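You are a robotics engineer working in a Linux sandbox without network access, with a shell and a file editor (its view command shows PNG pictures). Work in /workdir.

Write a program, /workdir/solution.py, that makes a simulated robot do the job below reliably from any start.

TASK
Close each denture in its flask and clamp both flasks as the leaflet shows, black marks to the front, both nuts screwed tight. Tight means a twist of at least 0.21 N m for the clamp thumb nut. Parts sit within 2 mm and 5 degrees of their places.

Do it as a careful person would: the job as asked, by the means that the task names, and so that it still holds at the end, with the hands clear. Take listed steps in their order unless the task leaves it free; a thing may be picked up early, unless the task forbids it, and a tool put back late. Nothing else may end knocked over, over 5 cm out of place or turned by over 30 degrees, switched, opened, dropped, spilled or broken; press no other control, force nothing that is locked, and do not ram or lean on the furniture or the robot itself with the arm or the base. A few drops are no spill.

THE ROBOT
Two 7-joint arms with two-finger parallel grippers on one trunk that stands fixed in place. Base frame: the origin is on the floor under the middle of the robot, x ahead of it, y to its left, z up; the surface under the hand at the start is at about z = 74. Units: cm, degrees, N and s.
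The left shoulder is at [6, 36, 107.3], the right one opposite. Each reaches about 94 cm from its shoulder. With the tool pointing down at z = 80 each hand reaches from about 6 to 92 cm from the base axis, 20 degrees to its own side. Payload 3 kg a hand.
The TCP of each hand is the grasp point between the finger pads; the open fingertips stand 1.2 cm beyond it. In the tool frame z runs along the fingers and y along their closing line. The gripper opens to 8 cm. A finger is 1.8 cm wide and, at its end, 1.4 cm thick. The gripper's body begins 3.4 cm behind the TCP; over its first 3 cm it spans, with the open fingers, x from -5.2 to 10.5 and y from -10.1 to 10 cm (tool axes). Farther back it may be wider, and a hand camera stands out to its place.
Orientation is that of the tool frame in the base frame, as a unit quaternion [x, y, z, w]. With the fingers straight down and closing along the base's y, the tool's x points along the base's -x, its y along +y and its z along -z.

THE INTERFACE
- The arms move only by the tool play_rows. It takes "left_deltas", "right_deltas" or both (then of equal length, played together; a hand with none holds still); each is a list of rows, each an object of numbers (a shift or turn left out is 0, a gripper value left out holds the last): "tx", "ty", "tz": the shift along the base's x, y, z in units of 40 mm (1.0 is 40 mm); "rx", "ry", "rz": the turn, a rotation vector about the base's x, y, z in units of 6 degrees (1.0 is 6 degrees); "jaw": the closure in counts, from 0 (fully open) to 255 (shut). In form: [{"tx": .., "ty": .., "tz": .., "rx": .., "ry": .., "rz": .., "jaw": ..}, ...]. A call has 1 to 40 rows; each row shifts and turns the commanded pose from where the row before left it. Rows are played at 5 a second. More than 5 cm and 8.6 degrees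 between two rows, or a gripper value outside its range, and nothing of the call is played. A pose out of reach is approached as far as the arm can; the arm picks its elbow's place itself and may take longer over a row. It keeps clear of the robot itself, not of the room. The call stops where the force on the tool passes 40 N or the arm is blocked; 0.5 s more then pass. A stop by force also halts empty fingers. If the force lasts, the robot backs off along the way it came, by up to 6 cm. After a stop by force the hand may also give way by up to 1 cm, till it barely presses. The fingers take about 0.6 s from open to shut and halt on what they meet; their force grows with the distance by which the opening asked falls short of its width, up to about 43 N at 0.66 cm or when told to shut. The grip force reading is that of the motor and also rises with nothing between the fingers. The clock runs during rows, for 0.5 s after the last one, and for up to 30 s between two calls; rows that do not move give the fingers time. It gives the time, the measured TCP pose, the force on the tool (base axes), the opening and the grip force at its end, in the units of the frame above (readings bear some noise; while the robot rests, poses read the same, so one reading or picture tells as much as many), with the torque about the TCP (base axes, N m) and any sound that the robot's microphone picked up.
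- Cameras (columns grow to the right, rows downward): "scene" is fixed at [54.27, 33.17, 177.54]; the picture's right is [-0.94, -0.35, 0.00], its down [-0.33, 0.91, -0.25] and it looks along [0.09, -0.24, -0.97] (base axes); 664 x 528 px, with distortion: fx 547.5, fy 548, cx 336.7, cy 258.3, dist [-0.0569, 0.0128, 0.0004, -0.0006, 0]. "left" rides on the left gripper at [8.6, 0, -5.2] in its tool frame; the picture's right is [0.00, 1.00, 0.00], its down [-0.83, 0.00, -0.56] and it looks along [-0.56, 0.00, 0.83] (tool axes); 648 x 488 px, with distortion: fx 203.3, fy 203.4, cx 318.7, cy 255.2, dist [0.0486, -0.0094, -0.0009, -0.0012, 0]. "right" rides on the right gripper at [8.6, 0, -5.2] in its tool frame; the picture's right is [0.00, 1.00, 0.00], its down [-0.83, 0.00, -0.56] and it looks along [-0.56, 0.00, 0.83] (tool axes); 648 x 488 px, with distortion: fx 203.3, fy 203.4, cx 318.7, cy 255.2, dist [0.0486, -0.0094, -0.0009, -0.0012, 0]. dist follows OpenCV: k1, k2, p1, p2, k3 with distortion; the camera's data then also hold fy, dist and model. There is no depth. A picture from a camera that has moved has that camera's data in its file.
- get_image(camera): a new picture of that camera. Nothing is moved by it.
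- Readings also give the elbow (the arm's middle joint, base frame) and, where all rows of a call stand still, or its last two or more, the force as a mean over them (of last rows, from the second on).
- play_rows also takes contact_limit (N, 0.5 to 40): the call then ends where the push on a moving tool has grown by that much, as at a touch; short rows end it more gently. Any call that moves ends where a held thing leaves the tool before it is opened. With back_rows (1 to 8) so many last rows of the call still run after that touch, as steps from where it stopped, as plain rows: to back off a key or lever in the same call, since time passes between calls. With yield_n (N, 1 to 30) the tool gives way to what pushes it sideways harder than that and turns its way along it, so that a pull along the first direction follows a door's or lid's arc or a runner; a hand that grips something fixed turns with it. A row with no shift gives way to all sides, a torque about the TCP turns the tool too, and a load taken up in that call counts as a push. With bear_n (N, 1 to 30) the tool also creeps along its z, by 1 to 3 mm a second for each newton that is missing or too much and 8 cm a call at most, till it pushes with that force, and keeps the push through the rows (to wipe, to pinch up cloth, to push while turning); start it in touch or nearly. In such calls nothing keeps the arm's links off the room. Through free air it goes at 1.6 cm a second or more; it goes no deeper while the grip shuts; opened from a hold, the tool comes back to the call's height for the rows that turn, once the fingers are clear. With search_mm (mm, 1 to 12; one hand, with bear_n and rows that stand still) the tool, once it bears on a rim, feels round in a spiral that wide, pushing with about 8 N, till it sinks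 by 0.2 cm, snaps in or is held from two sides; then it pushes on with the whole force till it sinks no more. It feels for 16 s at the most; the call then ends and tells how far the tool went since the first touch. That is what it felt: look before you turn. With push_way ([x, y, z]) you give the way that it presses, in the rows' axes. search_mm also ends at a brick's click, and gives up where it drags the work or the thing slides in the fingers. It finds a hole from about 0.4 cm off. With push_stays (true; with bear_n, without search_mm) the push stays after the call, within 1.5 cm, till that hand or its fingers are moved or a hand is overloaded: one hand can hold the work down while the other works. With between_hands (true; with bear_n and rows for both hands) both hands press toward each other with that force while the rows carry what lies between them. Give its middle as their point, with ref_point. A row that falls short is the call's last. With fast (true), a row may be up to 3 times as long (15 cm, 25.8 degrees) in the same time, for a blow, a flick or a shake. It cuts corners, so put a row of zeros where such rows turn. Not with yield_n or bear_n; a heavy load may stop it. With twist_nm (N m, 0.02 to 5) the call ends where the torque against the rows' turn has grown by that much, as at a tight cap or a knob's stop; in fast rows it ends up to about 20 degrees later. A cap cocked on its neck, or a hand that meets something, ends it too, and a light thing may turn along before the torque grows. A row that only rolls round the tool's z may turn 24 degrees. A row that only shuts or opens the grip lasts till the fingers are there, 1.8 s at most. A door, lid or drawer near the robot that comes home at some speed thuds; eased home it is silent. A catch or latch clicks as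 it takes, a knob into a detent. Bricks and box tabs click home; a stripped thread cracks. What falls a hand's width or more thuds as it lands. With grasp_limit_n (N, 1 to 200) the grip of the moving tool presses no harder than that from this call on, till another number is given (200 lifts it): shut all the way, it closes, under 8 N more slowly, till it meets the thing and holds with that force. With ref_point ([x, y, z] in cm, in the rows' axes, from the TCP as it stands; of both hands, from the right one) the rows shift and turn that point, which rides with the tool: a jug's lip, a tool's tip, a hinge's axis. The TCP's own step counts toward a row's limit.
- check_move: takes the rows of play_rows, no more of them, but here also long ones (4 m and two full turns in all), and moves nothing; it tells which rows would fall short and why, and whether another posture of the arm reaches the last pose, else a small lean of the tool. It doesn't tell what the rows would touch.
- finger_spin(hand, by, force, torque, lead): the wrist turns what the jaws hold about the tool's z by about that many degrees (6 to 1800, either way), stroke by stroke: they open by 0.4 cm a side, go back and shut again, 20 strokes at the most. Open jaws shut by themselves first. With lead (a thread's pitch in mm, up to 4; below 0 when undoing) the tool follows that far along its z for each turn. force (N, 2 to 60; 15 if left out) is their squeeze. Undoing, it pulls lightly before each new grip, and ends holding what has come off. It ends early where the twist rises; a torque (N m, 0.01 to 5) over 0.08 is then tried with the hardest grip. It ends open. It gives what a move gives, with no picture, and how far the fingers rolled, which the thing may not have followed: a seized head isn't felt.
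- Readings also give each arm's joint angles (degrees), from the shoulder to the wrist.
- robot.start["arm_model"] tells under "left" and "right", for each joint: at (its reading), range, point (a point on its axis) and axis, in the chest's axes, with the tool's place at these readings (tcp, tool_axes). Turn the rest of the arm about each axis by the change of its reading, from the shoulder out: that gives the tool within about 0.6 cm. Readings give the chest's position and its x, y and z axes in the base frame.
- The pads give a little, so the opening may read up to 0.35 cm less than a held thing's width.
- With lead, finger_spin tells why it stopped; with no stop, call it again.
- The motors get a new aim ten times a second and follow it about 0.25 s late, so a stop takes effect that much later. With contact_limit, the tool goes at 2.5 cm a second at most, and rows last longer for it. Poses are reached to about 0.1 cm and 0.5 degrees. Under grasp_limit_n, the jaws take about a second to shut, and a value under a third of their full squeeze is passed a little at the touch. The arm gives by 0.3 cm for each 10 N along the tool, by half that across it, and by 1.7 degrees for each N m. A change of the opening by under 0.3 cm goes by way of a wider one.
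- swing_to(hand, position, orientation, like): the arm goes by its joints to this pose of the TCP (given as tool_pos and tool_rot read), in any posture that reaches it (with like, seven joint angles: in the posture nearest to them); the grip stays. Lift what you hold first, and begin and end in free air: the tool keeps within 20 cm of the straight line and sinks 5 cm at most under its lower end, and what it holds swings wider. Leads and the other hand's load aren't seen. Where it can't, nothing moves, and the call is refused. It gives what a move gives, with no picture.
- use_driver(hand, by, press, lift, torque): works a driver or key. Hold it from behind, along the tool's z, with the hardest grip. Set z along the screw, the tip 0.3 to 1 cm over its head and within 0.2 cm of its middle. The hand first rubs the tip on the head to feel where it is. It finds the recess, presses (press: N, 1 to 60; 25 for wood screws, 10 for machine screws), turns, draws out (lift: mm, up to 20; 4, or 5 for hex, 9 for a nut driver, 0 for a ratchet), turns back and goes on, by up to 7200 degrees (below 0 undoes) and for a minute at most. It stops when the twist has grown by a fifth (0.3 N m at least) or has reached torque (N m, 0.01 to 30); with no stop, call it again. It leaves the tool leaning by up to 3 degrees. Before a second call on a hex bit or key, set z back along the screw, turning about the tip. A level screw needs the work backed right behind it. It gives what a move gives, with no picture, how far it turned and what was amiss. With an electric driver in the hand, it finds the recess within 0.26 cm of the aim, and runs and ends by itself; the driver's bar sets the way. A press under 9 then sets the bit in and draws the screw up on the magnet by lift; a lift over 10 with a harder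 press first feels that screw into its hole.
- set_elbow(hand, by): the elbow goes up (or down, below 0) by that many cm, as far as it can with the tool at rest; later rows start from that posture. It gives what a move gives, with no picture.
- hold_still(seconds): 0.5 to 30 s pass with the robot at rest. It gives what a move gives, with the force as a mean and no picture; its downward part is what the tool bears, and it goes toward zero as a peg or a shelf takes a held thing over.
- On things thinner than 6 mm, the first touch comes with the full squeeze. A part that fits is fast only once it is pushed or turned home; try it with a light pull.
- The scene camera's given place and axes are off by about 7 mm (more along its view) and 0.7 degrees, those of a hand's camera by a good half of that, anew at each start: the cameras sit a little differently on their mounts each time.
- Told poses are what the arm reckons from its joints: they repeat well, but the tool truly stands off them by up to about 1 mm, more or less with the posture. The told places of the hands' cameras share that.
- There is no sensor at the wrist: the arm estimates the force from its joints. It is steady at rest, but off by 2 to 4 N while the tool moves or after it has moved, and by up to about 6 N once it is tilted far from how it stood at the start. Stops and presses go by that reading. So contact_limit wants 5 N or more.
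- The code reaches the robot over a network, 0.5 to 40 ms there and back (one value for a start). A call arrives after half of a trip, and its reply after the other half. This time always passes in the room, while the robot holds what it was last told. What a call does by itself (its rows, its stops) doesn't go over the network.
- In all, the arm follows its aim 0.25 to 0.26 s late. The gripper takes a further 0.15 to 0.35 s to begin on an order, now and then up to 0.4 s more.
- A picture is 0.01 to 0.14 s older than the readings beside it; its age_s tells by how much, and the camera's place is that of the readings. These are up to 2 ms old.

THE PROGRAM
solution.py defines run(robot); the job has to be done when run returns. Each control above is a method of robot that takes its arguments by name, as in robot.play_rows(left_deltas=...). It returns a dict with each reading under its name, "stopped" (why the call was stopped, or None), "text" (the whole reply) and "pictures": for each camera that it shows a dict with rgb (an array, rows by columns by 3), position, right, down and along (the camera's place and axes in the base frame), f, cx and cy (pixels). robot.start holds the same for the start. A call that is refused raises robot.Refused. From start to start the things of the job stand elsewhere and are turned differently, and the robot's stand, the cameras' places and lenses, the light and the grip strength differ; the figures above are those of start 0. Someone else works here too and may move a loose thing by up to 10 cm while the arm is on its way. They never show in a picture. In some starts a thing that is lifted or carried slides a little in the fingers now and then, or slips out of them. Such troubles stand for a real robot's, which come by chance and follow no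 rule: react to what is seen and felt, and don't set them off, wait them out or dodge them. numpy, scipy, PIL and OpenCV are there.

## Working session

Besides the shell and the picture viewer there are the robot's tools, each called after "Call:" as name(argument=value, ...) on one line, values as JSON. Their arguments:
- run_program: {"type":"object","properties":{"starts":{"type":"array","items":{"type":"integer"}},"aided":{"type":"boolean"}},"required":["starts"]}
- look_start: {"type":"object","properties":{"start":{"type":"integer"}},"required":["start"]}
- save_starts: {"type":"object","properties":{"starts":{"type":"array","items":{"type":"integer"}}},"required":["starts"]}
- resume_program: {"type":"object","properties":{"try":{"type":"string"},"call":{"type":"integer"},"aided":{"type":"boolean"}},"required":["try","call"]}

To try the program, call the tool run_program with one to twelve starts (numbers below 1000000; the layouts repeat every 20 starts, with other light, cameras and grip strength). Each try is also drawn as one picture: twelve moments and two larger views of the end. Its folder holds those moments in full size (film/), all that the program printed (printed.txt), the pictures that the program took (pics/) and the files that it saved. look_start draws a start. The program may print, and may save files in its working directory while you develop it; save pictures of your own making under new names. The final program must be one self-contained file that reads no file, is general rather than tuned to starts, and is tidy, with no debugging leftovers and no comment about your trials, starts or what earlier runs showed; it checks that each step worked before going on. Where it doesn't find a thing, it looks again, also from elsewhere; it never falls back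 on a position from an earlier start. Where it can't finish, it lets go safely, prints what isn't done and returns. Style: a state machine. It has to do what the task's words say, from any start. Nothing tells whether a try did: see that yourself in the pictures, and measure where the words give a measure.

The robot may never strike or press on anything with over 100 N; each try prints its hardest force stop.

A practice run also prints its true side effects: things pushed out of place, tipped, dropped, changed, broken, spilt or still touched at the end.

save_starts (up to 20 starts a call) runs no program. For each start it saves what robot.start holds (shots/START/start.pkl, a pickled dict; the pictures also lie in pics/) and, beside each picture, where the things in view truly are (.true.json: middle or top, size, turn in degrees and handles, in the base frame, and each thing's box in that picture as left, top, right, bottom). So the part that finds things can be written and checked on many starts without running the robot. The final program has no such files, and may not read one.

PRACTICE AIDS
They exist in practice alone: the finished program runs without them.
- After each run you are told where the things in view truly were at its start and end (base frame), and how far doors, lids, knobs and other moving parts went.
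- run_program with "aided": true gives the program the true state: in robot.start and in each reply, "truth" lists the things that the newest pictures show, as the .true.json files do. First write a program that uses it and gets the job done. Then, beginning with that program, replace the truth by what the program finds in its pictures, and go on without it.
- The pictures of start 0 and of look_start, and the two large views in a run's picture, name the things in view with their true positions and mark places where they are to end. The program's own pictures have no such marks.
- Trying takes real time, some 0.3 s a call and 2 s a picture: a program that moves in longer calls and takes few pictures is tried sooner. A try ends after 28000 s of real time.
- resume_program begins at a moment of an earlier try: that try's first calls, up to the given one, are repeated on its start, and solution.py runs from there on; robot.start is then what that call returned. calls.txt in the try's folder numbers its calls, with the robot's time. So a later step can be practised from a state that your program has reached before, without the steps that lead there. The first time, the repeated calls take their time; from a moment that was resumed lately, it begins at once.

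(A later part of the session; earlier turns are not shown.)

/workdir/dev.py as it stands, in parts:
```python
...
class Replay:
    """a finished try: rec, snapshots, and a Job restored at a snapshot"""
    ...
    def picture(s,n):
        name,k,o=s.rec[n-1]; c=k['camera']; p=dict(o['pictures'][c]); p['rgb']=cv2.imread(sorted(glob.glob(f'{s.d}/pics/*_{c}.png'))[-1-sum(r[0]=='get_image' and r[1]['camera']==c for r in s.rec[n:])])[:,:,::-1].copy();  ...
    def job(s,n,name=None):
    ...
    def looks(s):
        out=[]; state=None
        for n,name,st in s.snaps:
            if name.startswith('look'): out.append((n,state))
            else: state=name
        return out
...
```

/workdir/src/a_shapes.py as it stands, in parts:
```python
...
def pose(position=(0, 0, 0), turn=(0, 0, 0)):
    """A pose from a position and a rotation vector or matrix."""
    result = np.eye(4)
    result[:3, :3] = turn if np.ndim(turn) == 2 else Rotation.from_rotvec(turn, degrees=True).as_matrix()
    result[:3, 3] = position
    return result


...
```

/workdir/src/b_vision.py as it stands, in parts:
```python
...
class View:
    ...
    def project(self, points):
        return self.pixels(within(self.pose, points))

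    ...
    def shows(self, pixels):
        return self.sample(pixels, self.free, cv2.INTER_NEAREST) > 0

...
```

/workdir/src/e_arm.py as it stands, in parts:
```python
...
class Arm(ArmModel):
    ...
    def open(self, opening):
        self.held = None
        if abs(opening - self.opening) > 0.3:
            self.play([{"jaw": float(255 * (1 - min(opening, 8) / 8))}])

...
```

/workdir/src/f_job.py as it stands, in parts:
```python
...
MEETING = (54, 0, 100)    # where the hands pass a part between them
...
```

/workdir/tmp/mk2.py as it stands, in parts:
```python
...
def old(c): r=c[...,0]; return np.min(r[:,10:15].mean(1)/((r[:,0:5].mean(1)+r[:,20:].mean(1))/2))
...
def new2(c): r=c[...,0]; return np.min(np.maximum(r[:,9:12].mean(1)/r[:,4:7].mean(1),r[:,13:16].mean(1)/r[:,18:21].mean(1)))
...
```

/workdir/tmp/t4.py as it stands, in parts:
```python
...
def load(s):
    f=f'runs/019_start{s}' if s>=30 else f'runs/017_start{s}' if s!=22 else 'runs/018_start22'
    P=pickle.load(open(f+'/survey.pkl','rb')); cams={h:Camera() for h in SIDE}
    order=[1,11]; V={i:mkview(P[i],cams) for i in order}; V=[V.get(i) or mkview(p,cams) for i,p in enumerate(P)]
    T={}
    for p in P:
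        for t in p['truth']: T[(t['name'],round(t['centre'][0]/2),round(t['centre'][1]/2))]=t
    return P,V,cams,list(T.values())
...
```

```bash
cd /workdir && cat dev.py src/z_debug.py build resume lg ev tmp/ed.py; cat tmp/o7 | tail -8; ls runs/033_start13/pics | wc -l; ls runs/033_start13/pics | tail -3
```

```text
"""offline helpers"""
import glob, pickle, time, sys
for f in sorted(glob.glob('/workdir/src/[a-y]_*.py')): exec(compile(open(f).read(),f,'exec'))
np.set_printoptions(precision=2,suppress=True,linewidth=200)
def mkview(p,cams,h=None):
    h=h or p['hand']; r=p['read']
    return View(p,cams[h],pose(r[h+'_tool_pos'],Rotation.from_quat(r[h+'_tool_rot']).as_matrix()),r[h+'_width'])
def draw(items,out='tmp/a.png',cols=4,S=280,scene=()):
    ims=[]
    for t,v in items:
        m=Match(t,v,scene,2.5)
        if not m.usable: continue
        uv=v.project(carry(t.pose,m.points)); c=(uv.min(0)+uv.max(0))/2; h=(uv.max(0)-uv.min(0)).max()/2+10; k=S/2/h
        A=np.array([[-k,0,S/2+k*c[0]],[0,-k,S/2+k*c[1]]]); im=cv2.warpAffine(v.picture['rgb'][:,:,::-1].copy(),A,(S,S),flags=cv2.INTER_CUBIC)
        for p,w,e in zip(uv,m.weights,m.misses): cv2.circle(im,tuple(np.round(A@[*p,1]).astype(int)),1,(0,255,0) if w>.5 and abs(e)<1 else (255,0,255),-1)
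        ims.append(im)
    while len(ims)%cols: ims.append(ims[0]*0)
    cv2.imwrite(out,np.vstack([np.hstack(ims[i:i+cols]) for i in range(0,len(ims),cols)]))
def rd(d): return {str(k):round(float(v),2) for k,v in sorted(d.items())}

class Replay:
    """a finished try: rec, snapshots, and a Job restored at a snapshot"""
    def __init__(s,d):
        s.d=glob.glob('/workdir/runs/'+d)[0]; s.rec,s.snaps=pickle.load(open(s.d+'/rec.pkl','rb'))
        s.start=pickle.load(open('/workdir/shots/0/start.pkl','rb')); s.Refused=KeyError
    def picture(s,n):
        name,k,o=s.rec[n-1]; c=k['camera']; p=dict(o['pictures'][c]); p['rgb']=cv2.imread(sorted(glob.glob(f'{s.d}/pics/*_{c}.png'))[-1-sum(r[0]=='get_image' and r[1]['camera']==c for r in s.rec[n:])])[:,:,::-1].copy(); p['truth']=o.get('truth'); return p
    def job(s,n,name=None):
        k,name,st=[x for x in s.snaps if x[0]==n and (name is None or x[1].startswith(name))][0]
        j=Job(s); sc=j.scene; th=lambda i:None if i is None else sc.base if i<0 else sc.parts[i]
        for t,v in zip((sc.board,sc.base,*sc.parts),st['things']): t.pose,t.placed,t.front=v
        for a,(cp,g,h,hold,r) in zip(j.arms,st['arms']): a.camera.pose,a.camera.grey,a.held,a.hold,a.reading=cp,g,th(h),hold,r
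        if st['plan']: i,a,t,o,e,d=st['plan']; j.plan=Plan(0,th(i),j.arms[a],t,o,e,direct=d)
        for i in st.get('toppled',()): sc.parts[i].shape=TOPPLED[sc.parts[i].shape]
        j.seat=st['seat']; sc.aside=st.get('aside',sc.aside)
        if name.startswith('look'):
            j.arm=a=[a for a in j.arms if a.hand==name[5:]][0]; j.view=View(s.picture(n),a.camera,a.tool,a.opening)
        return j
    def looks(s):
        out=[]; state=None
        for n,name,st in s.snaps:
            if name.startswith('look'): out.append((n,state))
            else: state=name
        return out
    def show(s,a,b):
        for i in range(a,min(b,len(s.rec))+1):
            n,k,o=s.rec[i-1]
            if n in('get_image','check_move') or isinstance(o,str): print(i,n); continue
            h=k.get('hand') or [x for x in k if 'deltas' in x][0][:-7]
            e=(Rotation.from_quat(o[h+'_tool_rot'])*Rotation.from_quat([0,1,0,0]).inv()).as_euler('ZXY',degrees=True).round(1)
            print(i,h[0],len(k.get(h+'_deltas',[])),o['time_s'],o[h+'_tool_pos'],e,o[h+'_contact_force'],o[h+'_moment'],o[h+'_width'],'STOP'*bool(o['stopped']))

def after(R,n):
    """the Job state at the first snapshot after look n"""
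    i=[i for i,x in enumerate(R.snaps) if x[0]==n and x[1].startswith('look')][0]
    k,name,_=R.snaps[i+1]; return R.job(k,name)
def frames(items,out='tmp/a.png',cols=3,box=(150,100,490,400),k=1.5,gain=1):
    """items: (view,[things],label) -> fixed crops, upright"""
    ims=[]
    for v,ts,label in items:
        x0,y0,x1,y1=box; A=np.array([[-k,0,k*x1],[0,-k,k*y1]],float); im=cv2.warpAffine(np.clip(v.picture['rgb'][:,:,::-1]*float(gain),0,255).astype(np.uint8),A,(int(k*(x1-x0)),int(k*(y1-y0))),flags=cv2.INTER_CUBIC)
        for t in ts:
            m=Match(t,v,(),2.5)
            if m.usable:
                for p,w,e in zip(v.project(carry(t.pose,m.points)),m.weights,m.misses): cv2.circle(im,tuple(np.round(A@[*p,1]).astype(int)),1,(0,255,0) if w>.5 and abs(e)<1 else (255,0,255),-1)
        cv2.putText(im,str(label),(4,16),0,.55,(0,255,255),1); ims.append(im)
    while len(ims)%cols: ims.append(ims[0]*0)
    cv2.imwrite(out,np.vstack([np.hstack(ims[i:i+cols]) for i in range(0,len(ims),cols)]))
def calls(R,a,b,w=110):
    for i in range(a,min(b,len(R.rec))+1):
        n,k,o=R.rec[i-1]
        if isinstance(o,str) or n in('get_image','check_move'): print(i,n,o if isinstance(o,str) else o['text'][:w] if n=='check_move' else ''); continue
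        h=k.get('hand') or [x for x in k if 'deltas' in x][0][:-7]
        e=(Rotation.from_quat(o[h+'_tool_rot'])*Rotation.from_quat([0,1,0,0]).inv()).as_euler('ZXY',degrees=True).round().astype(int)
        print(i,h[0],len(k.get(h+'_deltas',())),np.round(o[h+'_tool_pos'],1),e,'F',np.round(o[h+'_contact_force']).astype(int),'q',np.round(o[h+'_joint angles']).astype(int),*[l[:w] for l in o['text'].split('\n') if not l.startswith(('time_s','left','right','chest','stops so'))])


# ---- development only
import pickle as _pk, time as _tm, traceback as _tb
np.set_printoptions(precision=2, suppress=True, linewidth=200)
_LOG = []; _REC = []; _TRUTH = []; _SNAP = []; _J = []; _SEEN = {}
def _log(*a): _LOG.append(f"{len(_REC):4d} " + " ".join(str(x) for x in a))
def _tname(p): return {'yellow spring': 'yellow clamp spring', 'black nut': 'clamp thumb nut', 'clamp base': 'flask clamp base'}.get(p.name, p.name)
def _err(p):
    ts = [t for t in _TRUTH if t['name'] == _tname(p)]
    if not ts or p.pose is None: return ''
    t = min(ts, key=lambda t: np.linalg.norm(t['centre'] - p.middle))
    a = wrapped(heading(p.pose[:3, 0]) - t['yaw']) * bool(p.shape.symmetry)
    h = POST_TOP if p.shape is BASE else p.shape.height + (.6 if p.shape.mark_z else 0)
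    return f"ERR {carry(p.pose, [0, 0, h / 2]) - t['centre']} yaw {a:.1f} tilt {tilt(p.pose):.1f}/{t.get('tilt')} true {t['centre']}"
class _Proxy:
    def __init__(s, r): s.r = r; s.start = r.start; s.Refused = r.Refused
    def __getattr__(s, n):
        def f(**k):
            try: o = getattr(s.r, n)(**k)
            except s.Refused as e: _REC.append((n, k, str(e))); _log('REFUSED', e); raise
            d = dict(o); d['pictures'] = {c: {a: b for a, b in p.items() if a != 'rgb'} for c, p in o.get('pictures', {}).items()}
            _REC.append((n, k, d))
            if n == 'get_image' and o.get('truth') is not None: 
                busy = [_tname(j.plan.part) for j in _J if j.plan and j.plan.part.pose is not None and (j.plan.arm.held or j.plan.part.placed)] + ['flask clamp base']
                for t in o['truth']:
                    old = _SEEN.setdefault(t['name'], [])
                    if all(np.linalg.norm(np.subtract(t['centre'], c)) > .7 for c in old):
                        if len(old) >= (2 if 'clamp' in t['name'] else 1) and t['name'] not in busy and 'shirt' not in t['name'] and _SNAP[-1][1] not in ('park', 'pull'): _log('MOVED', t['name'], old[-2:], '->', t['centre'])
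                        old.append(t['centre'])
                _TRUTH[:] = o['truth']
            if n == 'check_move' and 'short' in o['text']: _log('  check', len(next(iter(k.values()))), o['text'][:260])
            extra = [l for l in o['text'].split('\n') if not l.startswith(('time_s', 'left', 'right', 'chest')) and not l.startswith('stop' if n == 'play_rows' else 'stops')]
            if extra and n in ('play_rows', 'finger_spin'): _log('  ', n, str(extra)[:260])
            return o
        return f
def _wrap(cls, name, after=None, before=None):
    g = getattr(cls, name)
    def f(s, *a, **k):
        if before: before(s, *a)
        o = g(s, *a, **k)
        if after: after(s, o, *a)
        return o
    f.__name__ = name; setattr(cls, name, f)
def _desc(pl):
    if pl is None: return 'NONE'
    p = pl.part; g = inverse(p.pose) @ pl.tool
    e = Rotation.from_matrix((pl.tool @ inverse(DOWN))[:3, :3]).as_euler('ZXY', degrees=True).round()
    return f"{p.name} {p.middle.round(1)} c{pl.cost:.0f} {pl.arm.hand} {'' if pl.end is None else 'PULL' + str((pl.end - pl.tool)[:2, 3].round(1))} yrp{e} {g[:3, 3].round(1)} o{pl.opening:.1f} {[b.name for b in pl.blockers]} {'direct' * pl.direct} f{p.front:.1f}"
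def _state(j):
    sc = j.scene; ix = lambda p: None if p is None else -1 if p is sc.base else sc.parts.index(p)
    return dict(things=[(t.pose, t.placed, t.front) for t in (sc.board, sc.base, *sc.parts)], toppled=[i for i, p in enumerate(sc.parts) if p.toppled], arms=[(a.camera.pose, a.camera.grey, ix(a.held), a.hold, a.reading and {k: v for k, v in a.reading.items() if k not in ('pictures',)}) for a in j.arms],
                plan=j.plan and (ix(j.plan.part), j.arms.index(j.plan.arm), j.plan.tool, j.plan.opening, j.plan.end, j.plan.direct), seat=j.seat, aside=sc.aside)
for _n, _f in list(vars(Job).items()):
    if callable(_f) and _f.__code__.co_argcount == 1 and _f.__doc__ and _n not in ('run', 'stroke'):
        _wrap(Job, _n, before=lambda s, n=_n: (_log(n, f'cpu{_tm.process_time():.0f}') if n in ('survey', 'recover', 'finish', 'slide_base', 'park', 'pull', 'find_front', 'hand_over') else 0, _SNAP.append((len(_REC), n, _state(s)))))
_wrap(Job, 'choose', lambda s, o: _log('CHOOSE', _desc(s.plan), '->', o.__name__))
_wrap(Job, 'survey', lambda s, o: [_log('MISSING' if p.pose is None else 'TOPPLED' if p.toppled else '   ', p.name, _err(p), f'{p.front:.1f}') for p in (s.scene.base, *s.scene.todo())])
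_wrap(Job, 'approach', lambda s, o: _log('  seen', _err(s.plan.part)))
_wrap(Job, 'measure_hold', lambda s, o, arm, v: _log('  hold', arm.hold[:3, 3], f'pitch {tilt(DOWN @ arm.hold):.1f} w{arm.opening} s{support(arm.held, [v], s.scene.known(arm.held))["all"]:.2f}', _err(arm.held)))
_wrap(Scene, 'measure_base', lambda s, o, *a: _log(f'  base s{support(s.base, a[0], s.known(s.base))["all"]:.2f}', _err(s.base)))
_wrap(Arm, 'lower', lambda s, o, z, *a: _log(f'  lower touch={o} above={s.tool[2, 3] - z:.2f} F={s.reading[s.hand + "_contact_force"]}'))
_wrap(Arm, 'search', lambda s, o: _log('  SEARCH', s.reading['stopped']))
_wrap(Arm, 'look', lambda s, o: (_SNAP.append((len(_REC), 'look ' + s.hand, _state(_J[0]))), setattr(s, '_view', o)))
_wrap(Scene, 'seated', lambda s, o, p: p.placed and _log('  CHECK', o, p.name, min((offset(x, p.pose) for x in s.seats(p)), key=np.linalg.norm), _err(p)))
_wrap(Scene, 'measure_nut', lambda s, o, n, v: _log('     nut', _err(n)))
_init = Setback.__init__
Setback.__init__ = lambda s, m: (_log('SETBACK', m), _init(s, m))[1]
_RESUME = None; _MAIN = Job.run
def run(robot):
    if _RESUME: robot.start.update(_pk.loads(bytes.fromhex(_START)))
    job = Job(_Proxy(robot)); _J[:] = [job]
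    if _RESUME:
        name, st = _pk.loads(bytes.fromhex(_RESUME)); sc = job.scene; th = lambda i: None if i is None else sc.base if i < 0 else sc.parts[i]
        for t, v in zip((sc.board, sc.base, *sc.parts), st['things']): t.pose, t.placed, t.front = v
        for a, (cp, g, h, hold, r) in zip(job.arms, st['arms']): a.camera.pose, a.camera.grey, a.held, a.hold, a.meant, a.reading = cp, g, th(h), hold, hold, r
        if st['plan']: i, a, t, o, e, d = st['plan']; job.plan = Plan(0, th(i), job.arms[a], t, o, e, direct=d)
        for i in st.get('toppled', ()): sc.parts[i].shape = TOPPLED[sc.parts[i].shape]
        job.seat = st['seat']; sc.aside = st.get('aside', sc.aside)
        job.survey = lambda: (delattr(job, 'survey'), getattr(job, name))[1]
    try: _MAIN(job)
    except Exception as e: print('CRASH', e); _log(_tb.format_exc())
    _log(f'end cpu{_tm.process_time():.0f}')
    open('log.txt', 'w').write('\n'.join(_LOG) + '\n'); _pk.dump((_REC, _SNAP), open('rec.pkl', 'wb'))
#!/bin/bash
# build        -> with debug wrapper;  build final -> without;  extra python lines can be given in $EXTRA
cd /workdir
if [ "$1" = final ]; then cat src/[a-y]_*.py > solution.py; else cat src/[a-z]_*.py > solution.py; echo "$EXTRA" >> solution.py; fi
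python3 -c "import ast;ast.parse(open('solution.py').read())" && wc -l solution.py
#!/bin/bash
# resume RUN N [state] : debug build that starts from the snapshot after N calls
cd /workdir; ./build >/dev/null
./py - "$@" >> solution.py <<'P'
import sys,glob,pickle
d=sorted(glob.glob('/workdir/runs/'+sys.argv[1]))[-1]; n=int(sys.argv[2]); rec,snaps=pickle.load(open(d+'/rec.pkl','rb'))
c=[x for x in snaps if x[0]==n]; want=sys.argv[3] if len(sys.argv)>3 else None
k,name,st=([x for x in c if x[1]==want] or c)[-1]
s=pickle.load(open('/workdir/shots/0/start.pkl','rb'))
for a in st['arms']: a[4].pop('truth',0); a[4].pop('text',0); a[4].pop('arm_model',0)
print(f"_RESUME = '{pickle.dumps((want or name,st)).hex()}'\n_START = '{pickle.dumps({'arm_model':s['arm_model']}).hex()}'")
print(d,k,want or name,file=sys.stderr)
P
#!/bin/bash
# lg [glob] [width] : terse log of a try
cd /workdir; d=$(ls -d runs/${1:-*} | tail -1)
grep -v "^ *[0-9]*     " $d/log.txt | grep -vE "touch=False above=-?0.[01]|seen ERR| base s0.[6-9]" | sed -E 's/ true \[.*//; s/  +/ /g; s/flask //; s/F=.*//; s/-> approach//' | cut -c1-${2:-170}
#!/bin/bash
# ev glob : only the notable events of tries
cd /workdir; for d in runs/$1; do echo "== $d"; grep -E "SETBACK|MISSING|TOPPLED|REFUSED|MOVED|SEARCH|first touch|Error|File|out of reach|  check|PULL|end cpu|base s0.[0-5]|hold.* s0.[0-5]|CHECK.* s0.[0-5]" $d/log.txt | sed -E 's/ true \[.*//; s/  +/ /g; s/flask //; s/F=.*//; s/-> approach//; s/stopped in row . \(\w+ hand\): //; s/; the commanded.*//; s/, or is held from two sides//; s/play_rows .*first touch/ went/' | cut -c1-${2:-150}; done
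def ed(f,*pairs):
    import glob
    f=glob.glob(f'/workdir/src/{f}_*.py')[0]; s=open(f).read()
    for a,b in zip(pairs[::2],pairs[1::2]):
        if isinstance(a,tuple):
            i=s.index(a[0]); j=s.index(a[1],i+1) if a[1] else len(s); s=s[:i]+b+s[j:]
        else:
            assert s.count(a)==1,(s.count(a),a); s=s.replace(a,b)
    open(f,'w').write(s)
30 t11 SLIDE+3 spring6 spring24 cover2 SLIDE-3 .............
31 t48 SLIDE+3 bottom23 SLIDE-3 ....bottom22 ...cover56 ....nut25 .nut21 .
32 t86 cover0 SLIDE+12 PULL54 bottom2 SLIDE-12 .denture34 .........spring21 .nut26 ..
33 t52 cover0 SLIDE+6 spring8 SLIDE-6 ....bottom34 ..ring20 ..bar28 ..spring38 .nut24 .nut22 .
34 t61 cover0 denture0 SLIDE-21 spring16 SLIDE+21 ....bottom29 ...cover39 .bar70 ...nut26 .nut22 .
35 t43 .denture20 .......bar33 ..spring42 ..nut20 .
36 t58 SLIDE-3 ring29 SLIDE+3 .denture20 ........spring26 ..nut33 .nut22 .
37 t108 ring2 cover0 SLIDE+12 bottom24 cover0 SLIDE-15 spring9 SLIDE+3 .denture20 .......bar28 ..spring20 .nut28 ..
566
992_left.png
997_right.json
997_right.png
```

```bash
cd /workdir && sed -i "s|sorted(glob.glob(f'{s.d}/pics/\*_{c}.png'))|sorted(glob.glob(f'{s.d}/pics/*_{c}.png'),key=lambda f:int(f.split('/')[-1].split('_')[0]))|" dev.py && grep -c "key=lambda f" dev.py && cat > tmp/a.py <<'E'
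ims=[]
for run,lo,hi,P in (('033_start13',602,710,(87.8,-8.1,75.5)),('033_start25',590,700,(77.3,-17,75.6))):
    R=Replay(run); c=[]
    for n,st in R.looks():
        if lo<n<hi:
            j=R.job(n,'look'); v=j.view
            t=min([t for t in v.picture['truth'] if 'nut' in t['name']] or [{'centre':[0,0,0]}],key=lambda t:np.linalg.norm(np.subtract(t['centre'],P)))
            if np.linalg.norm(np.subtract(t['centre'],P))>3: continue
            uv=v.project(np.array(t['centre']))
            if v.shows(uv[None])[0]: c.append((np.linalg.norm(v.pose[:3,3]-P),n,v,uv,t))
    c.sort(key=lambda x:x[0]); print(c[0][4])
    for d,n,v,uv,t in c[:4]:
        k=d*280/203/6; A=np.array([[-k,0,140+k*uv[0]],[0,-k,140+k*uv[1]]]); im=cv2.warpAffine(v.picture['rgb'][:,:,::-1].copy(),A,(280,280),flags=cv2.INTER_CUBIC); cv2.putText(im,f'{n} {d:.0f}',(4,16),0,.55,(0,255,255),1); ims.append(im)
cv2.imwrite('tmp/a.png',np.vstack([np.hstack(ims[:4]),np.hstack(ims[4:])]))
E
./py tmp/a.py
```

```text
1Traceback (most recent call last):
  File "/workdir/tmp/a.py", line 3, in <module>
    R=Replay(run); c=[]
      ^^^^^^
NameError: name 'Replay' is not defined
```

View /workdir/tmp/a.png

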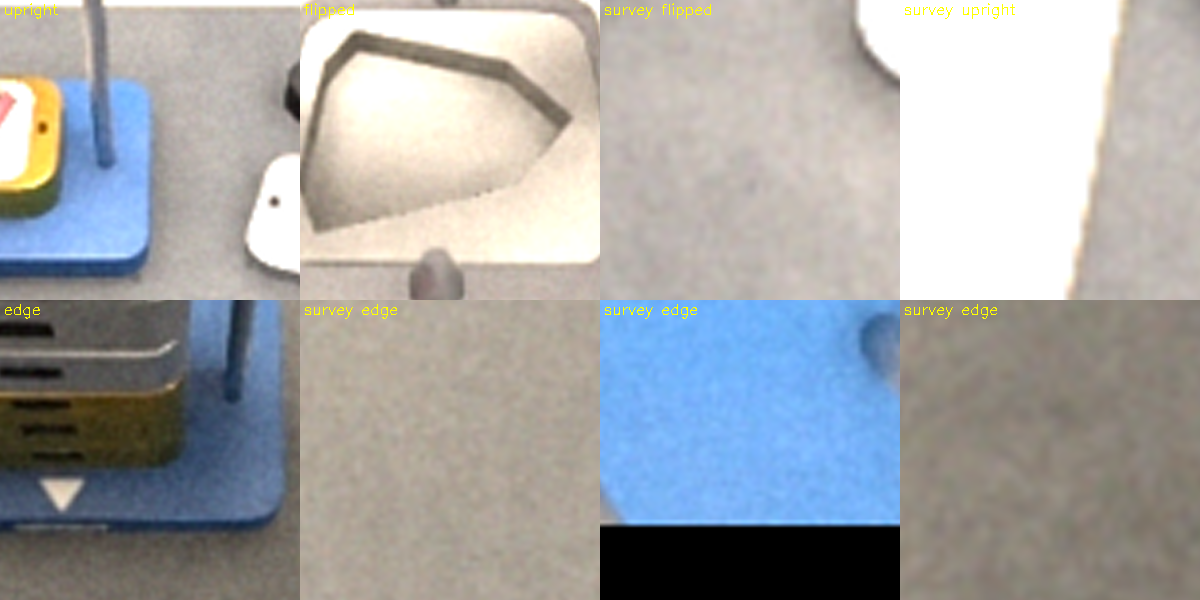

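```bash
cd /workdir && cat py; sed -i '1i from dev import *' tmp/a.py && ./py tmp/a.py
```

```text
#!/bin/bash
cd /workdir; PYTHONPATH=/workdir:$PYTHONPATH OMP_NUM_THREADS=1 OPENBLAS_NUM_THREADS=1 exec python3 "$@"
{'name': 'clamp thumb nut', 'centre': [87.8, -8.1, 75.5], 'size': [3.2, 3.2, 1.6], 'yaw': 97.0, 'tilt': 90, 'foot_top_z': [73.4, 77.6]}
{'name': 'clamp thumb nut', 'centre': [77.3, -16.9, 77.6], 'size': [3.2, 3.2, 1.6], 'yaw': 26.0, 'tilt': 180, 'foot_top_z': [76.8, 78.4]}
```

View /workdir/tmp/a.png

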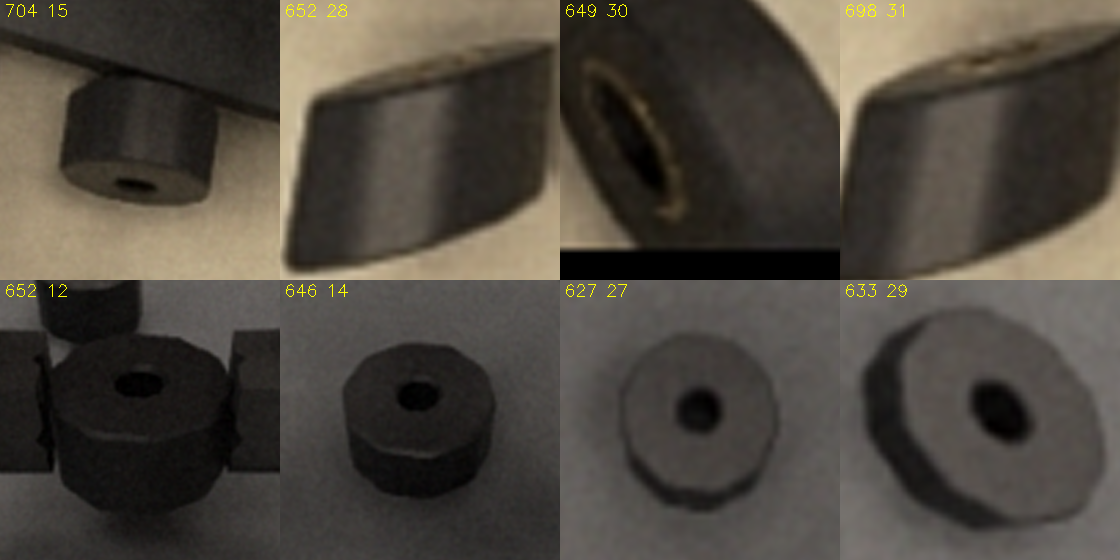

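```bash
cd /workdir && cat tmp/slips.py; ./py tmp/slips.py 2>&1 | tail -30; cat tmp/o7 | tail -2
```

```text
import glob,pickle,numpy as np,sys
np.set_printoptions(precision=1,suppress=True)
for f in sorted(glob.glob('runs/'+(sys.argv[1] if len(sys.argv)>1 else '*')+'/rec.pkl')):
    rec=pickle.load(open(f,'rb'))
    if isinstance(rec,tuple): rec=rec[0]
    g=None; n=0; T=0; out=[]
    for i,(name,k,o) in enumerate(rec):
        if name!='play_rows' or isinstance(o,str): continue
        h=[x for x in k if 'deltas' in x][0][:-7]; rows=k[h+'_deltas']
        if 'grasp_limit_n' in k: g=(o['time_s'],np.array(o[h+'_tool_pos']),o[h+'_width'],o[h+'_grip_force']); n+=1
        elif 'jaw' in rows[0] and g: T+=o['time_s']-g[0]; g=None
        if o['stopped'] and 'left the tool' in o['stopped'] and g:
            out.append(f"call {i+1} grasp#{n} w{g[2]} gf{g[3]} dt={o['time_s']-g[0]:.1f} moved {np.array(o[h+'_tool_pos'])-g[1]} {o['stopped'][11:17]}/{len(rows)}"); g=None
    print(f[5:-8],n,f'{T:.0f}s',' | '.join(out))
026_start2 7 221s 
028_start0 5 79s 
028_start2 17 339s 
028_start3 1 0s call 60 grasp#1 w0.76 gf21.1 dt=8.9 moved [-25.9  42.7  14.1] row 1 /31
028_start4 2 29s 
030_start0 16 388s 
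030_start1 19 310s 
030_start13 10 117s call 292 grasp#9 w5.77 gf37.9 dt=1.9 moved [-0.  -0.1  2. ] row 2 /2 | call 388 grasp#10 w5.77 gf37.8 dt=65.9 moved [  7.9 -10.7  10. ] row 11/15
030_start14 16 362s 
030_start3 21 495s 
030_start4 1 6s 
030_start7 21 435s call 58 grasp#1 w5.8 gf23.6 dt=4.1 moved [-7.4 -2.8 10.6] row 6 /6
030_start8 2 15s 
031_start13 13 207s call 213 grasp#3 w5.77 gf38.6 dt=2.1 moved [ 0.  -0.1  2. ] row 3 /3
032_start10 16 354s 
032_start11 17 391s 
032_start12 18 279s 
032_start15 17 380s 
032_start16 18 406s 
032_start5 17 317s 
032_start6 16 374s 
032_start9 20 748s 
033_start13 19 320s call 602 grasp#19 w3.16 gf18.0 dt=11.4 moved [-9.5 -2.5 13.5] row 7 /7
033_start14 1 9s 
033_start17 3 79s 
033_start18 22 470s call 379 grasp#11 w5.77 gf33.2 dt=4.5 moved [ 1.9  5.7 13.9] row 8 /18
033_start19 18 278s call 429 grasp#12 w1.63 gf21.5 dt=2.0 moved [0.2 0.  2. ] row 3 /3
033_start25 20 385s call 190 grasp#6 w5.79 gf43.3 dt=4.5 moved [-0.8 -5.4 14.9] row 10/17 | call 590 grasp#19 w3.09 gf17.3 dt=4.3 moved [-2.9  3.6 16.9] row 8 /11
033_start4 17 251s 
033_start8 14 264s 
38 t63 cover0 SLIDE+9 spring7 SLIDE-9 ....bottom20 ......spring31 .nut23 .nut21 .
39 t46 ......ring25 ..bar26 .spring38 ...nut20 .
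```

```bash
cd /workdir && ls tmp/mk* && cat tmp/mk.py tmp/mk2.py
```

```text
tmp/mk.pkl
tmp/mk.py
tmp/mk2.py
from tmp.held import *
XS=np.arange(-2.4,2.41,.2); rows=[]
for j in cases(sys.argv[2:],('find_front','check','survey','park','approach')):
    sc=j.scene; v=j.view
    if j.state=='survey':
        if j.n>46: continue
        k=[x for x in j.R.snaps if x[1]=='choose'][0]; J=j.R.job(k[0],'choose'); sc=J.scene; v.camera=[a for a in J.arms if a.hand==j.arm.hand][0].camera; ps=sc.loose()
    else: ps=[j.plan.part]
    for p in ps:
        if p.shape not in(RING,COVER): continue
        t=tr(p,v)
        if not t or np.linalg.norm(t['centre']-mid(p))>1: continue
        if j.state in('park','approach'): sc.refine(p,[v])
        for side in(-1,1):
            wall=carry(p.pose,[[[x,side*2.9,p.shape.mark_z+z] for x in XS] for z in(-.25,0,.25)]); px=v.project(wall)
            al,up=unit(px[1,14]-px[1,10]),px[2,12]-px[0,12]; h=abs(al[0]*up[1]-al[1]*up[0])
            if h>.8 and side*within(p.pose,v.pose[:3,3])[1]>4 and v.sees(wall[1],sc.known(p)).all():
                rows.append((j.tag,j.state,p.name,h,(side<0)==(abs(wrapped(heading(p.pose[:3,0])-t['yaw']))<90),v.sample(px)))
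pickle.dump(rows,open(sys.argv[1],'wb'))
from dev import *
rows=pickle.load(open('tmp/mk.pkl','rb'))
P=np.array([r[5][1,:,0]/r[5][1,[0,1,2,-3,-2,-1],0].mean() for r in rows if r[4] and r[3]>2]); print(np.median(P,0))
def old(c): r=c[...,0]; return np.min(r[:,10:15].mean(1)/((r[:,0:5].mean(1)+r[:,20:].mean(1))/2))
def new(c): r=c[...,0]; return np.min(r[:,10:15].mean(1)/np.minimum(r[:,3:7].mean(1),r[:,18:22].mean(1)))
def new2(c): r=c[...,0]; return np.min(np.maximum(r[:,9:12].mean(1)/r[:,4:7].mean(1),r[:,13:16].mean(1)/r[:,18:21].mean(1)))
for f in(old,new,new2):
  for grp in ('survey','check','other'):
    sel=[r for r in rows if (r[1]==grp or grp=='other' and r[1] not in('survey','check')) and r[3]>1.3]
    print(f.__name__,grp,*[f"{len(x)} {np.percentile(x,[0,2,10,50,90,98,100])}" for m in(1,0) if (x:=[f(r[5]) for r in sel if r[4]==m])])
```

View /workdir/start0/pics/000_scene.png

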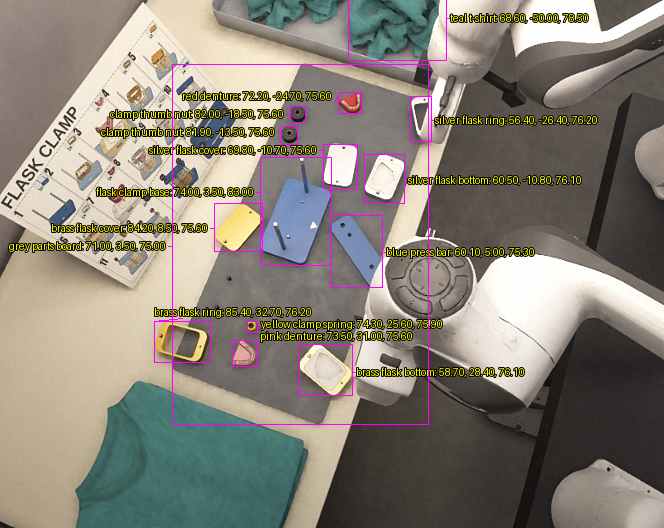

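```bash
cd /workdir && cat tmp/held.py | head -20; (./py tmp/mk.py tmp/mk1.pkl '032_*' & ./py tmp/mk.py tmp/mk3.pkl '033_*' '030_*'; wait); ./py -c "
import pickle
r=pickle.load(open('tmp/mk1.pkl','rb'))+pickle.load(open('tmp/mk3.pkl','rb')); pickle.dump(r,open('tmp/mk.pkl','wb'))"; cat >> tmp/mk2.py <<'E'
for r in rows:
    v=new2(r[5])
    if r[3]>1.3 and (v>.75 if r[4] else v<.9): print(r[:5],round(v,2),round(old(r[5]),2),r[5][...,0].mean().round(2))
E
./py tmp/mk2.py | cut -c1-200 | head -60
```

```text
from dev import *
def tname(p): return {'yellow spring': 'yellow clamp spring', 'black nut': 'clamp thumb nut', 'clamp base': 'flask clamp base'}.get(p.name, p.name)
def mid(p): return carry(p.pose,UP*(POST_TOP if p.shape is BASE else p.shape.height+(.6 if p.shape.mark_z else 0))/2)
def tr(p,v):
    ts=[t for t in v.picture['truth'] or [] if t['name']==tname(p)]
    return min(ts,key=lambda t:np.linalg.norm(t['centre']-p.middle)) if ts else None
def cases(globs,states=('grasp','place')):
    for g in globs:
        for d in sorted(glob.glob('runs/'+g)):
            R=Replay(d[5:])
            for n,s in R.looks():
                if s in states:
                    j=R.job(n,'look'); j.tag=f'{d[5:8]}_{d[14:]}:{n}'; j.state=s; j.R=R; j.n=n; yield j
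if __name__=='__main__':
    for j in cases(['028_start[02]','030_*']):
        p=j.plan.part; p.pose=j.arm.tool@j.arm.hold; t=tr(p,j.view)
        if j.state=='grasp': h0=j.arm.hold; last=np.zeros(3)
        p.pose=j.arm.tool@h0
        if t:
            d=(t['centre']-mid(p))@j.arm.tool[:3,:3]
[0.99 0.99 0.99 0.99 0.99 0.99 0.96 0.88 0.64 0.48 0.45 0.46 0.45 0.46 0.45 0.47 0.56 0.82 0.96 1.01 1.01 1.01 1.01 1.01 1.01]
old survey 246 [0.18 0.24 0.31 0.52 0.75 0.81 0.89] 219 [0.78 0.89 0.94 0.99 1.03 1.26 1.3 ]
old check 75 [0.36 0.37 0.4  0.46 0.54 0.7  0.75] 1 [0.96 0.96 0.96 0.96 0.96 0.96 0.96]
old other 8 [0.27 0.27 0.27 0.33 0.42 0.43 0.44] 1 [0.6 0.6 0.6 0.6 0.6 0.6 0.6]
new survey 246 [0.19 0.25 0.34 0.54 0.79 0.84 0.94] 219 [0.94 0.96 0.97 1.01 1.11 1.56 1.79]
new check 75 [0.4  0.4  0.43 0.52 0.6  0.79 0.98] 1 [1.14 1.14 1.14 1.14 1.14 1.14 1.14]
new other 8 [0.28 0.28 0.29 0.36 0.52 0.53 0.54] 1 [0.84 0.84 0.84 0.84 0.84 0.84 0.84]
new2 survey 246 [0.18 0.25 0.34 0.55 0.79 0.85 0.9 ] 219 [0.93 0.96 0.98 1.   1.07 1.42 1.69]
new2 check 75 [0.4  0.42 0.46 0.52 0.62 0.86 0.99] 1 [1.07 1.07 1.07 1.07 1.07 1.07 1.07]
new2 other 8 [0.28 0.28 0.29 0.36 0.48 0.49 0.5 ] 1 [0.84 0.84 0.84 0.84 0.84 0.84 0.84]
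('032_10:13', 'survey', 'silver flask cover', np.float64(1.431475364389346), np.True_) 0.82 0.78 0.8
('032_10:27', 'survey', 'brass flask ring', np.float64(1.6614916595043545), np.True_) 0.78 0.75 0.65
('032_10:27', 'survey', 'silver flask cover', np.float64(1.8416157494878014), np.True_) 0.81 0.78 0.83
('032_10:30', 'survey', 'silver flask cover', np.float64(1.7319024575756476), np.True_) 0.77 0.72 0.71
('032_10:36', 'survey', 'brass flask ring', np.float64(1.4628009516760725), np.True_) 0.81 0.77 0.58
('032_10:36', 'survey', 'silver flask cover', np.float64(1.376199473543214), np.True_) 0.81 0.81 0.78
('032_10:39', 'survey', 'brass flask ring', np.float64(1.5184811197418464), np.True_) 0.8 0.72 0.56
('032_10:45', 'survey', 'brass flask cover', np.float64(1.8929555009520755), np.True_) 0.76 0.74 0.51
('032_12:4', 'survey', 'brass flask cover', np.float64(1.4942760186475936), np.True_) 0.85 0.82 0.96
('032_12:4', 'survey', 'silver flask cover', np.float64(1.8781404190393145), np.True_) 0.82 0.78 0.79
('032_12:13', 'survey', 'brass flask ring', np.float64(1.4876245694870174), np.True_) 0.78 0.56 0.55
('032_12:13', 'survey', 'brass flask cover', np.float64(1.5054885355451693), np.True_) 0.84 0.84 0.58
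('032_12:13', 'survey', 'silver flask cover', np.float64(1.3481143893912677), np.True_) 0.83 0.77 0.8
('032_12:19', 'survey', 'brass flask ring', np.float64(1.7639502687311643), np.True_) 0.89 0.61 0.86
('032_15:4', 'survey', 'silver flask cover', np.float64(1.885085582107255), np.True_) 0.77 0.75 0.78
('032_15:7', 'survey', 'brass flask cover', np.float64(1.8473469061951526), np.True_) 0.77 0.75 0.79
('032_16:13', 'survey', 'brass flask cover', np.float64(1.323426068868552), np.True_) 0.79 0.77 0.57
('032_16:16', 'survey', 'silver flask cover', np.float64(1.4102168944935376), np.True_) 0.78 0.71 0.7
('032_9:13', 'survey', 'silver flask cover', np.float64(1.351381486977535), np.True_) 0.79 0.75 0.87
('032_9:26', 'survey', 'silver flask cover', np.float64(1.8352661093375902), np.True_) 0.78 0.74 0.89
('032_9:29', 'survey', 'silver flask cover', np.float64(1.8272034764000944), np.True_) 0.8 0.78 0.75
('032_9:35', 'survey', 'silver flask ring', np.float64(1.4587588082619687), np.True_) 0.79 0.76 0.75
('032_9:520', 'check', 'silver flask cover', np.float64(3.516416146225839), np.True_) 0.82 0.65 0.82
('033_14:26', 'survey', 'brass flask cover', np.float64(1.872471832809979), np.True_) 0.82 0.78 0.78
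('033_14:38', 'survey', 'brass flask cover', np.float64(1.384927544114168), np.True_) 0.9 0.88 0.72
('033_17:7', 'survey', 'brass flask cover', np.float64(1.755522652952097), np.True_) 0.83 0.79 0.72
('033_17:22', 'survey', 'silver flask ring', np.float64(1.927898193642708), np.True_) 0.77 0.65 0.67
('033_17:38', 'survey', 'silver flask cover', np.float64(1.436178797172384), np.True_) 0.77 0.75 0.81
('033_18:4', 'survey', 'brass flask cover', np.float64(1.7781780971594372), np.True_) 0.77 0.74 0.65
('033_18:7', 'survey', 'brass flask cover', np.float64(1.7780065277296015), np.True_) 0.79 0.77 0.93
('033_18:22', 'survey', 'brass flask ring', np.float64(1.881845468929426), np.True_) 0.76 0.68 0.49
('033_18:359', 'check', 'silver flask ring', np.float64(3.3405981207508146), np.True_) 0.83 0.59 0.63
('033_19:13', 'survey', 'brass flask cover', np.float64(1.3244420400562857), np.True_) 0.82 0.79 0.61
('033_25:431', 'check', 'silver flask ring', np.float64(2.679901609416146), np.True_) 0.83 0.75 0.67
('033_25:465', 'check', 'silver flask cover', np.float64(3.062400154419839), np.True_) 0.9 0.69 1.03
('033_4:19', 'survey', 'brass flask ring', np.float64(1.3055417294524696), np.True_) 0.78 0.74 0.64
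('033_8:35', 'survey', 'silver flask cover', np.float64(1.3155794644458134), np.True_) 0.79 0.78 0.8
('033_8:241', 'find_front', 'brass flask cover', np.float64(3.790011800720987), np.False_) 0.84 0.6 0.36
('030_0:19', 'survey', 'brass flask cover', np.float64(1.5200555050834326), np.True_) 0.83 0.8 0.63
('030_0:29', 'survey', 'brass flask cover', np.float64(1.5031907116241268), np.True_) 0.82 0.78 0.69
('030_0:35', 'survey', 'brass flask cover', np.float64(1.9607508432515286), np.True_) 0.75 0.72 0.64
('030_0:44', 'survey', 'silver flask cover', np.float64(1.5835244790435494), np.True_) 0.89 0.87 0.78
('030_1:305', 'check', 'silver flask ring', np.float64(2.6868855830821428), np.True_) 0.99 0.71 0.71
('030_13:13', 'survey', 'silver flask cover', np.float64(1.300145636642152), np.True_) 0.75 0.72 0.89
('030_14:26', 'survey', 'brass flask cover', np.float64(1.8697394321312746), np.True_) 0.82 0.78 0.78
('030_14:38', 'survey', 'brass flask cover', np.float64(1.372571127439127), np.True_) 0.89 0.89 0.76
('030_3:35', 'survey', 'silver flask cover', np.float64(1.3529314614064725), np.True_) 0.86 0.8 0.7
('030_4:19', 'survey', 'brass flask ring', np.float64(1.3342692942113041), np.True_) 0.79 0.71 0.64
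```

```bash
cd /workdir && cat > tmp/a.py <<'E'
from dev import *
rows=pickle.load(open('tmp/mk.pkl','rb'))
def new2(c): r=c[...,0]; return np.min(np.maximum(r[:,9:12].mean(1)/r[:,4:7].mean(1),r[:,13:16].mean(1)/r[:,18:21].mean(1)))
sel=[r for r in rows if r[1]!='survey' and (not r[4] or new2(r[5])>.62 or r[1]!='check')]+[r for r in rows if r[1]=='survey' and not r[4] and np.ptp(r[5][1,:,0])>.3][:10]
ims=[]
for r in sel:
    im=cv2.resize(np.clip(r[5][::-1,:,::-1]*190,0,255).astype(np.uint8),(300,45),interpolation=cv2.INTER_LINEAR); im=np.vstack([np.zeros((20,300,3),np.uint8),im]); cv2.putText(im,f'{r[0]} {r[1]} {r[4]} {new2(r[5]):.2f}',(2,14),0,.45,(0,255,255)); ims.append(np.pad(im,((0,0),(0,6),(0,0))))
while len(ims)%4: ims.append(ims[0]*0)
cv2.imwrite('tmp/a.png',np.vstack([np.hstack(ims[i:i+4]) for i in range(0,len(ims),4)]))
E
./py tmp/a.py
```

```text
(no output)
```

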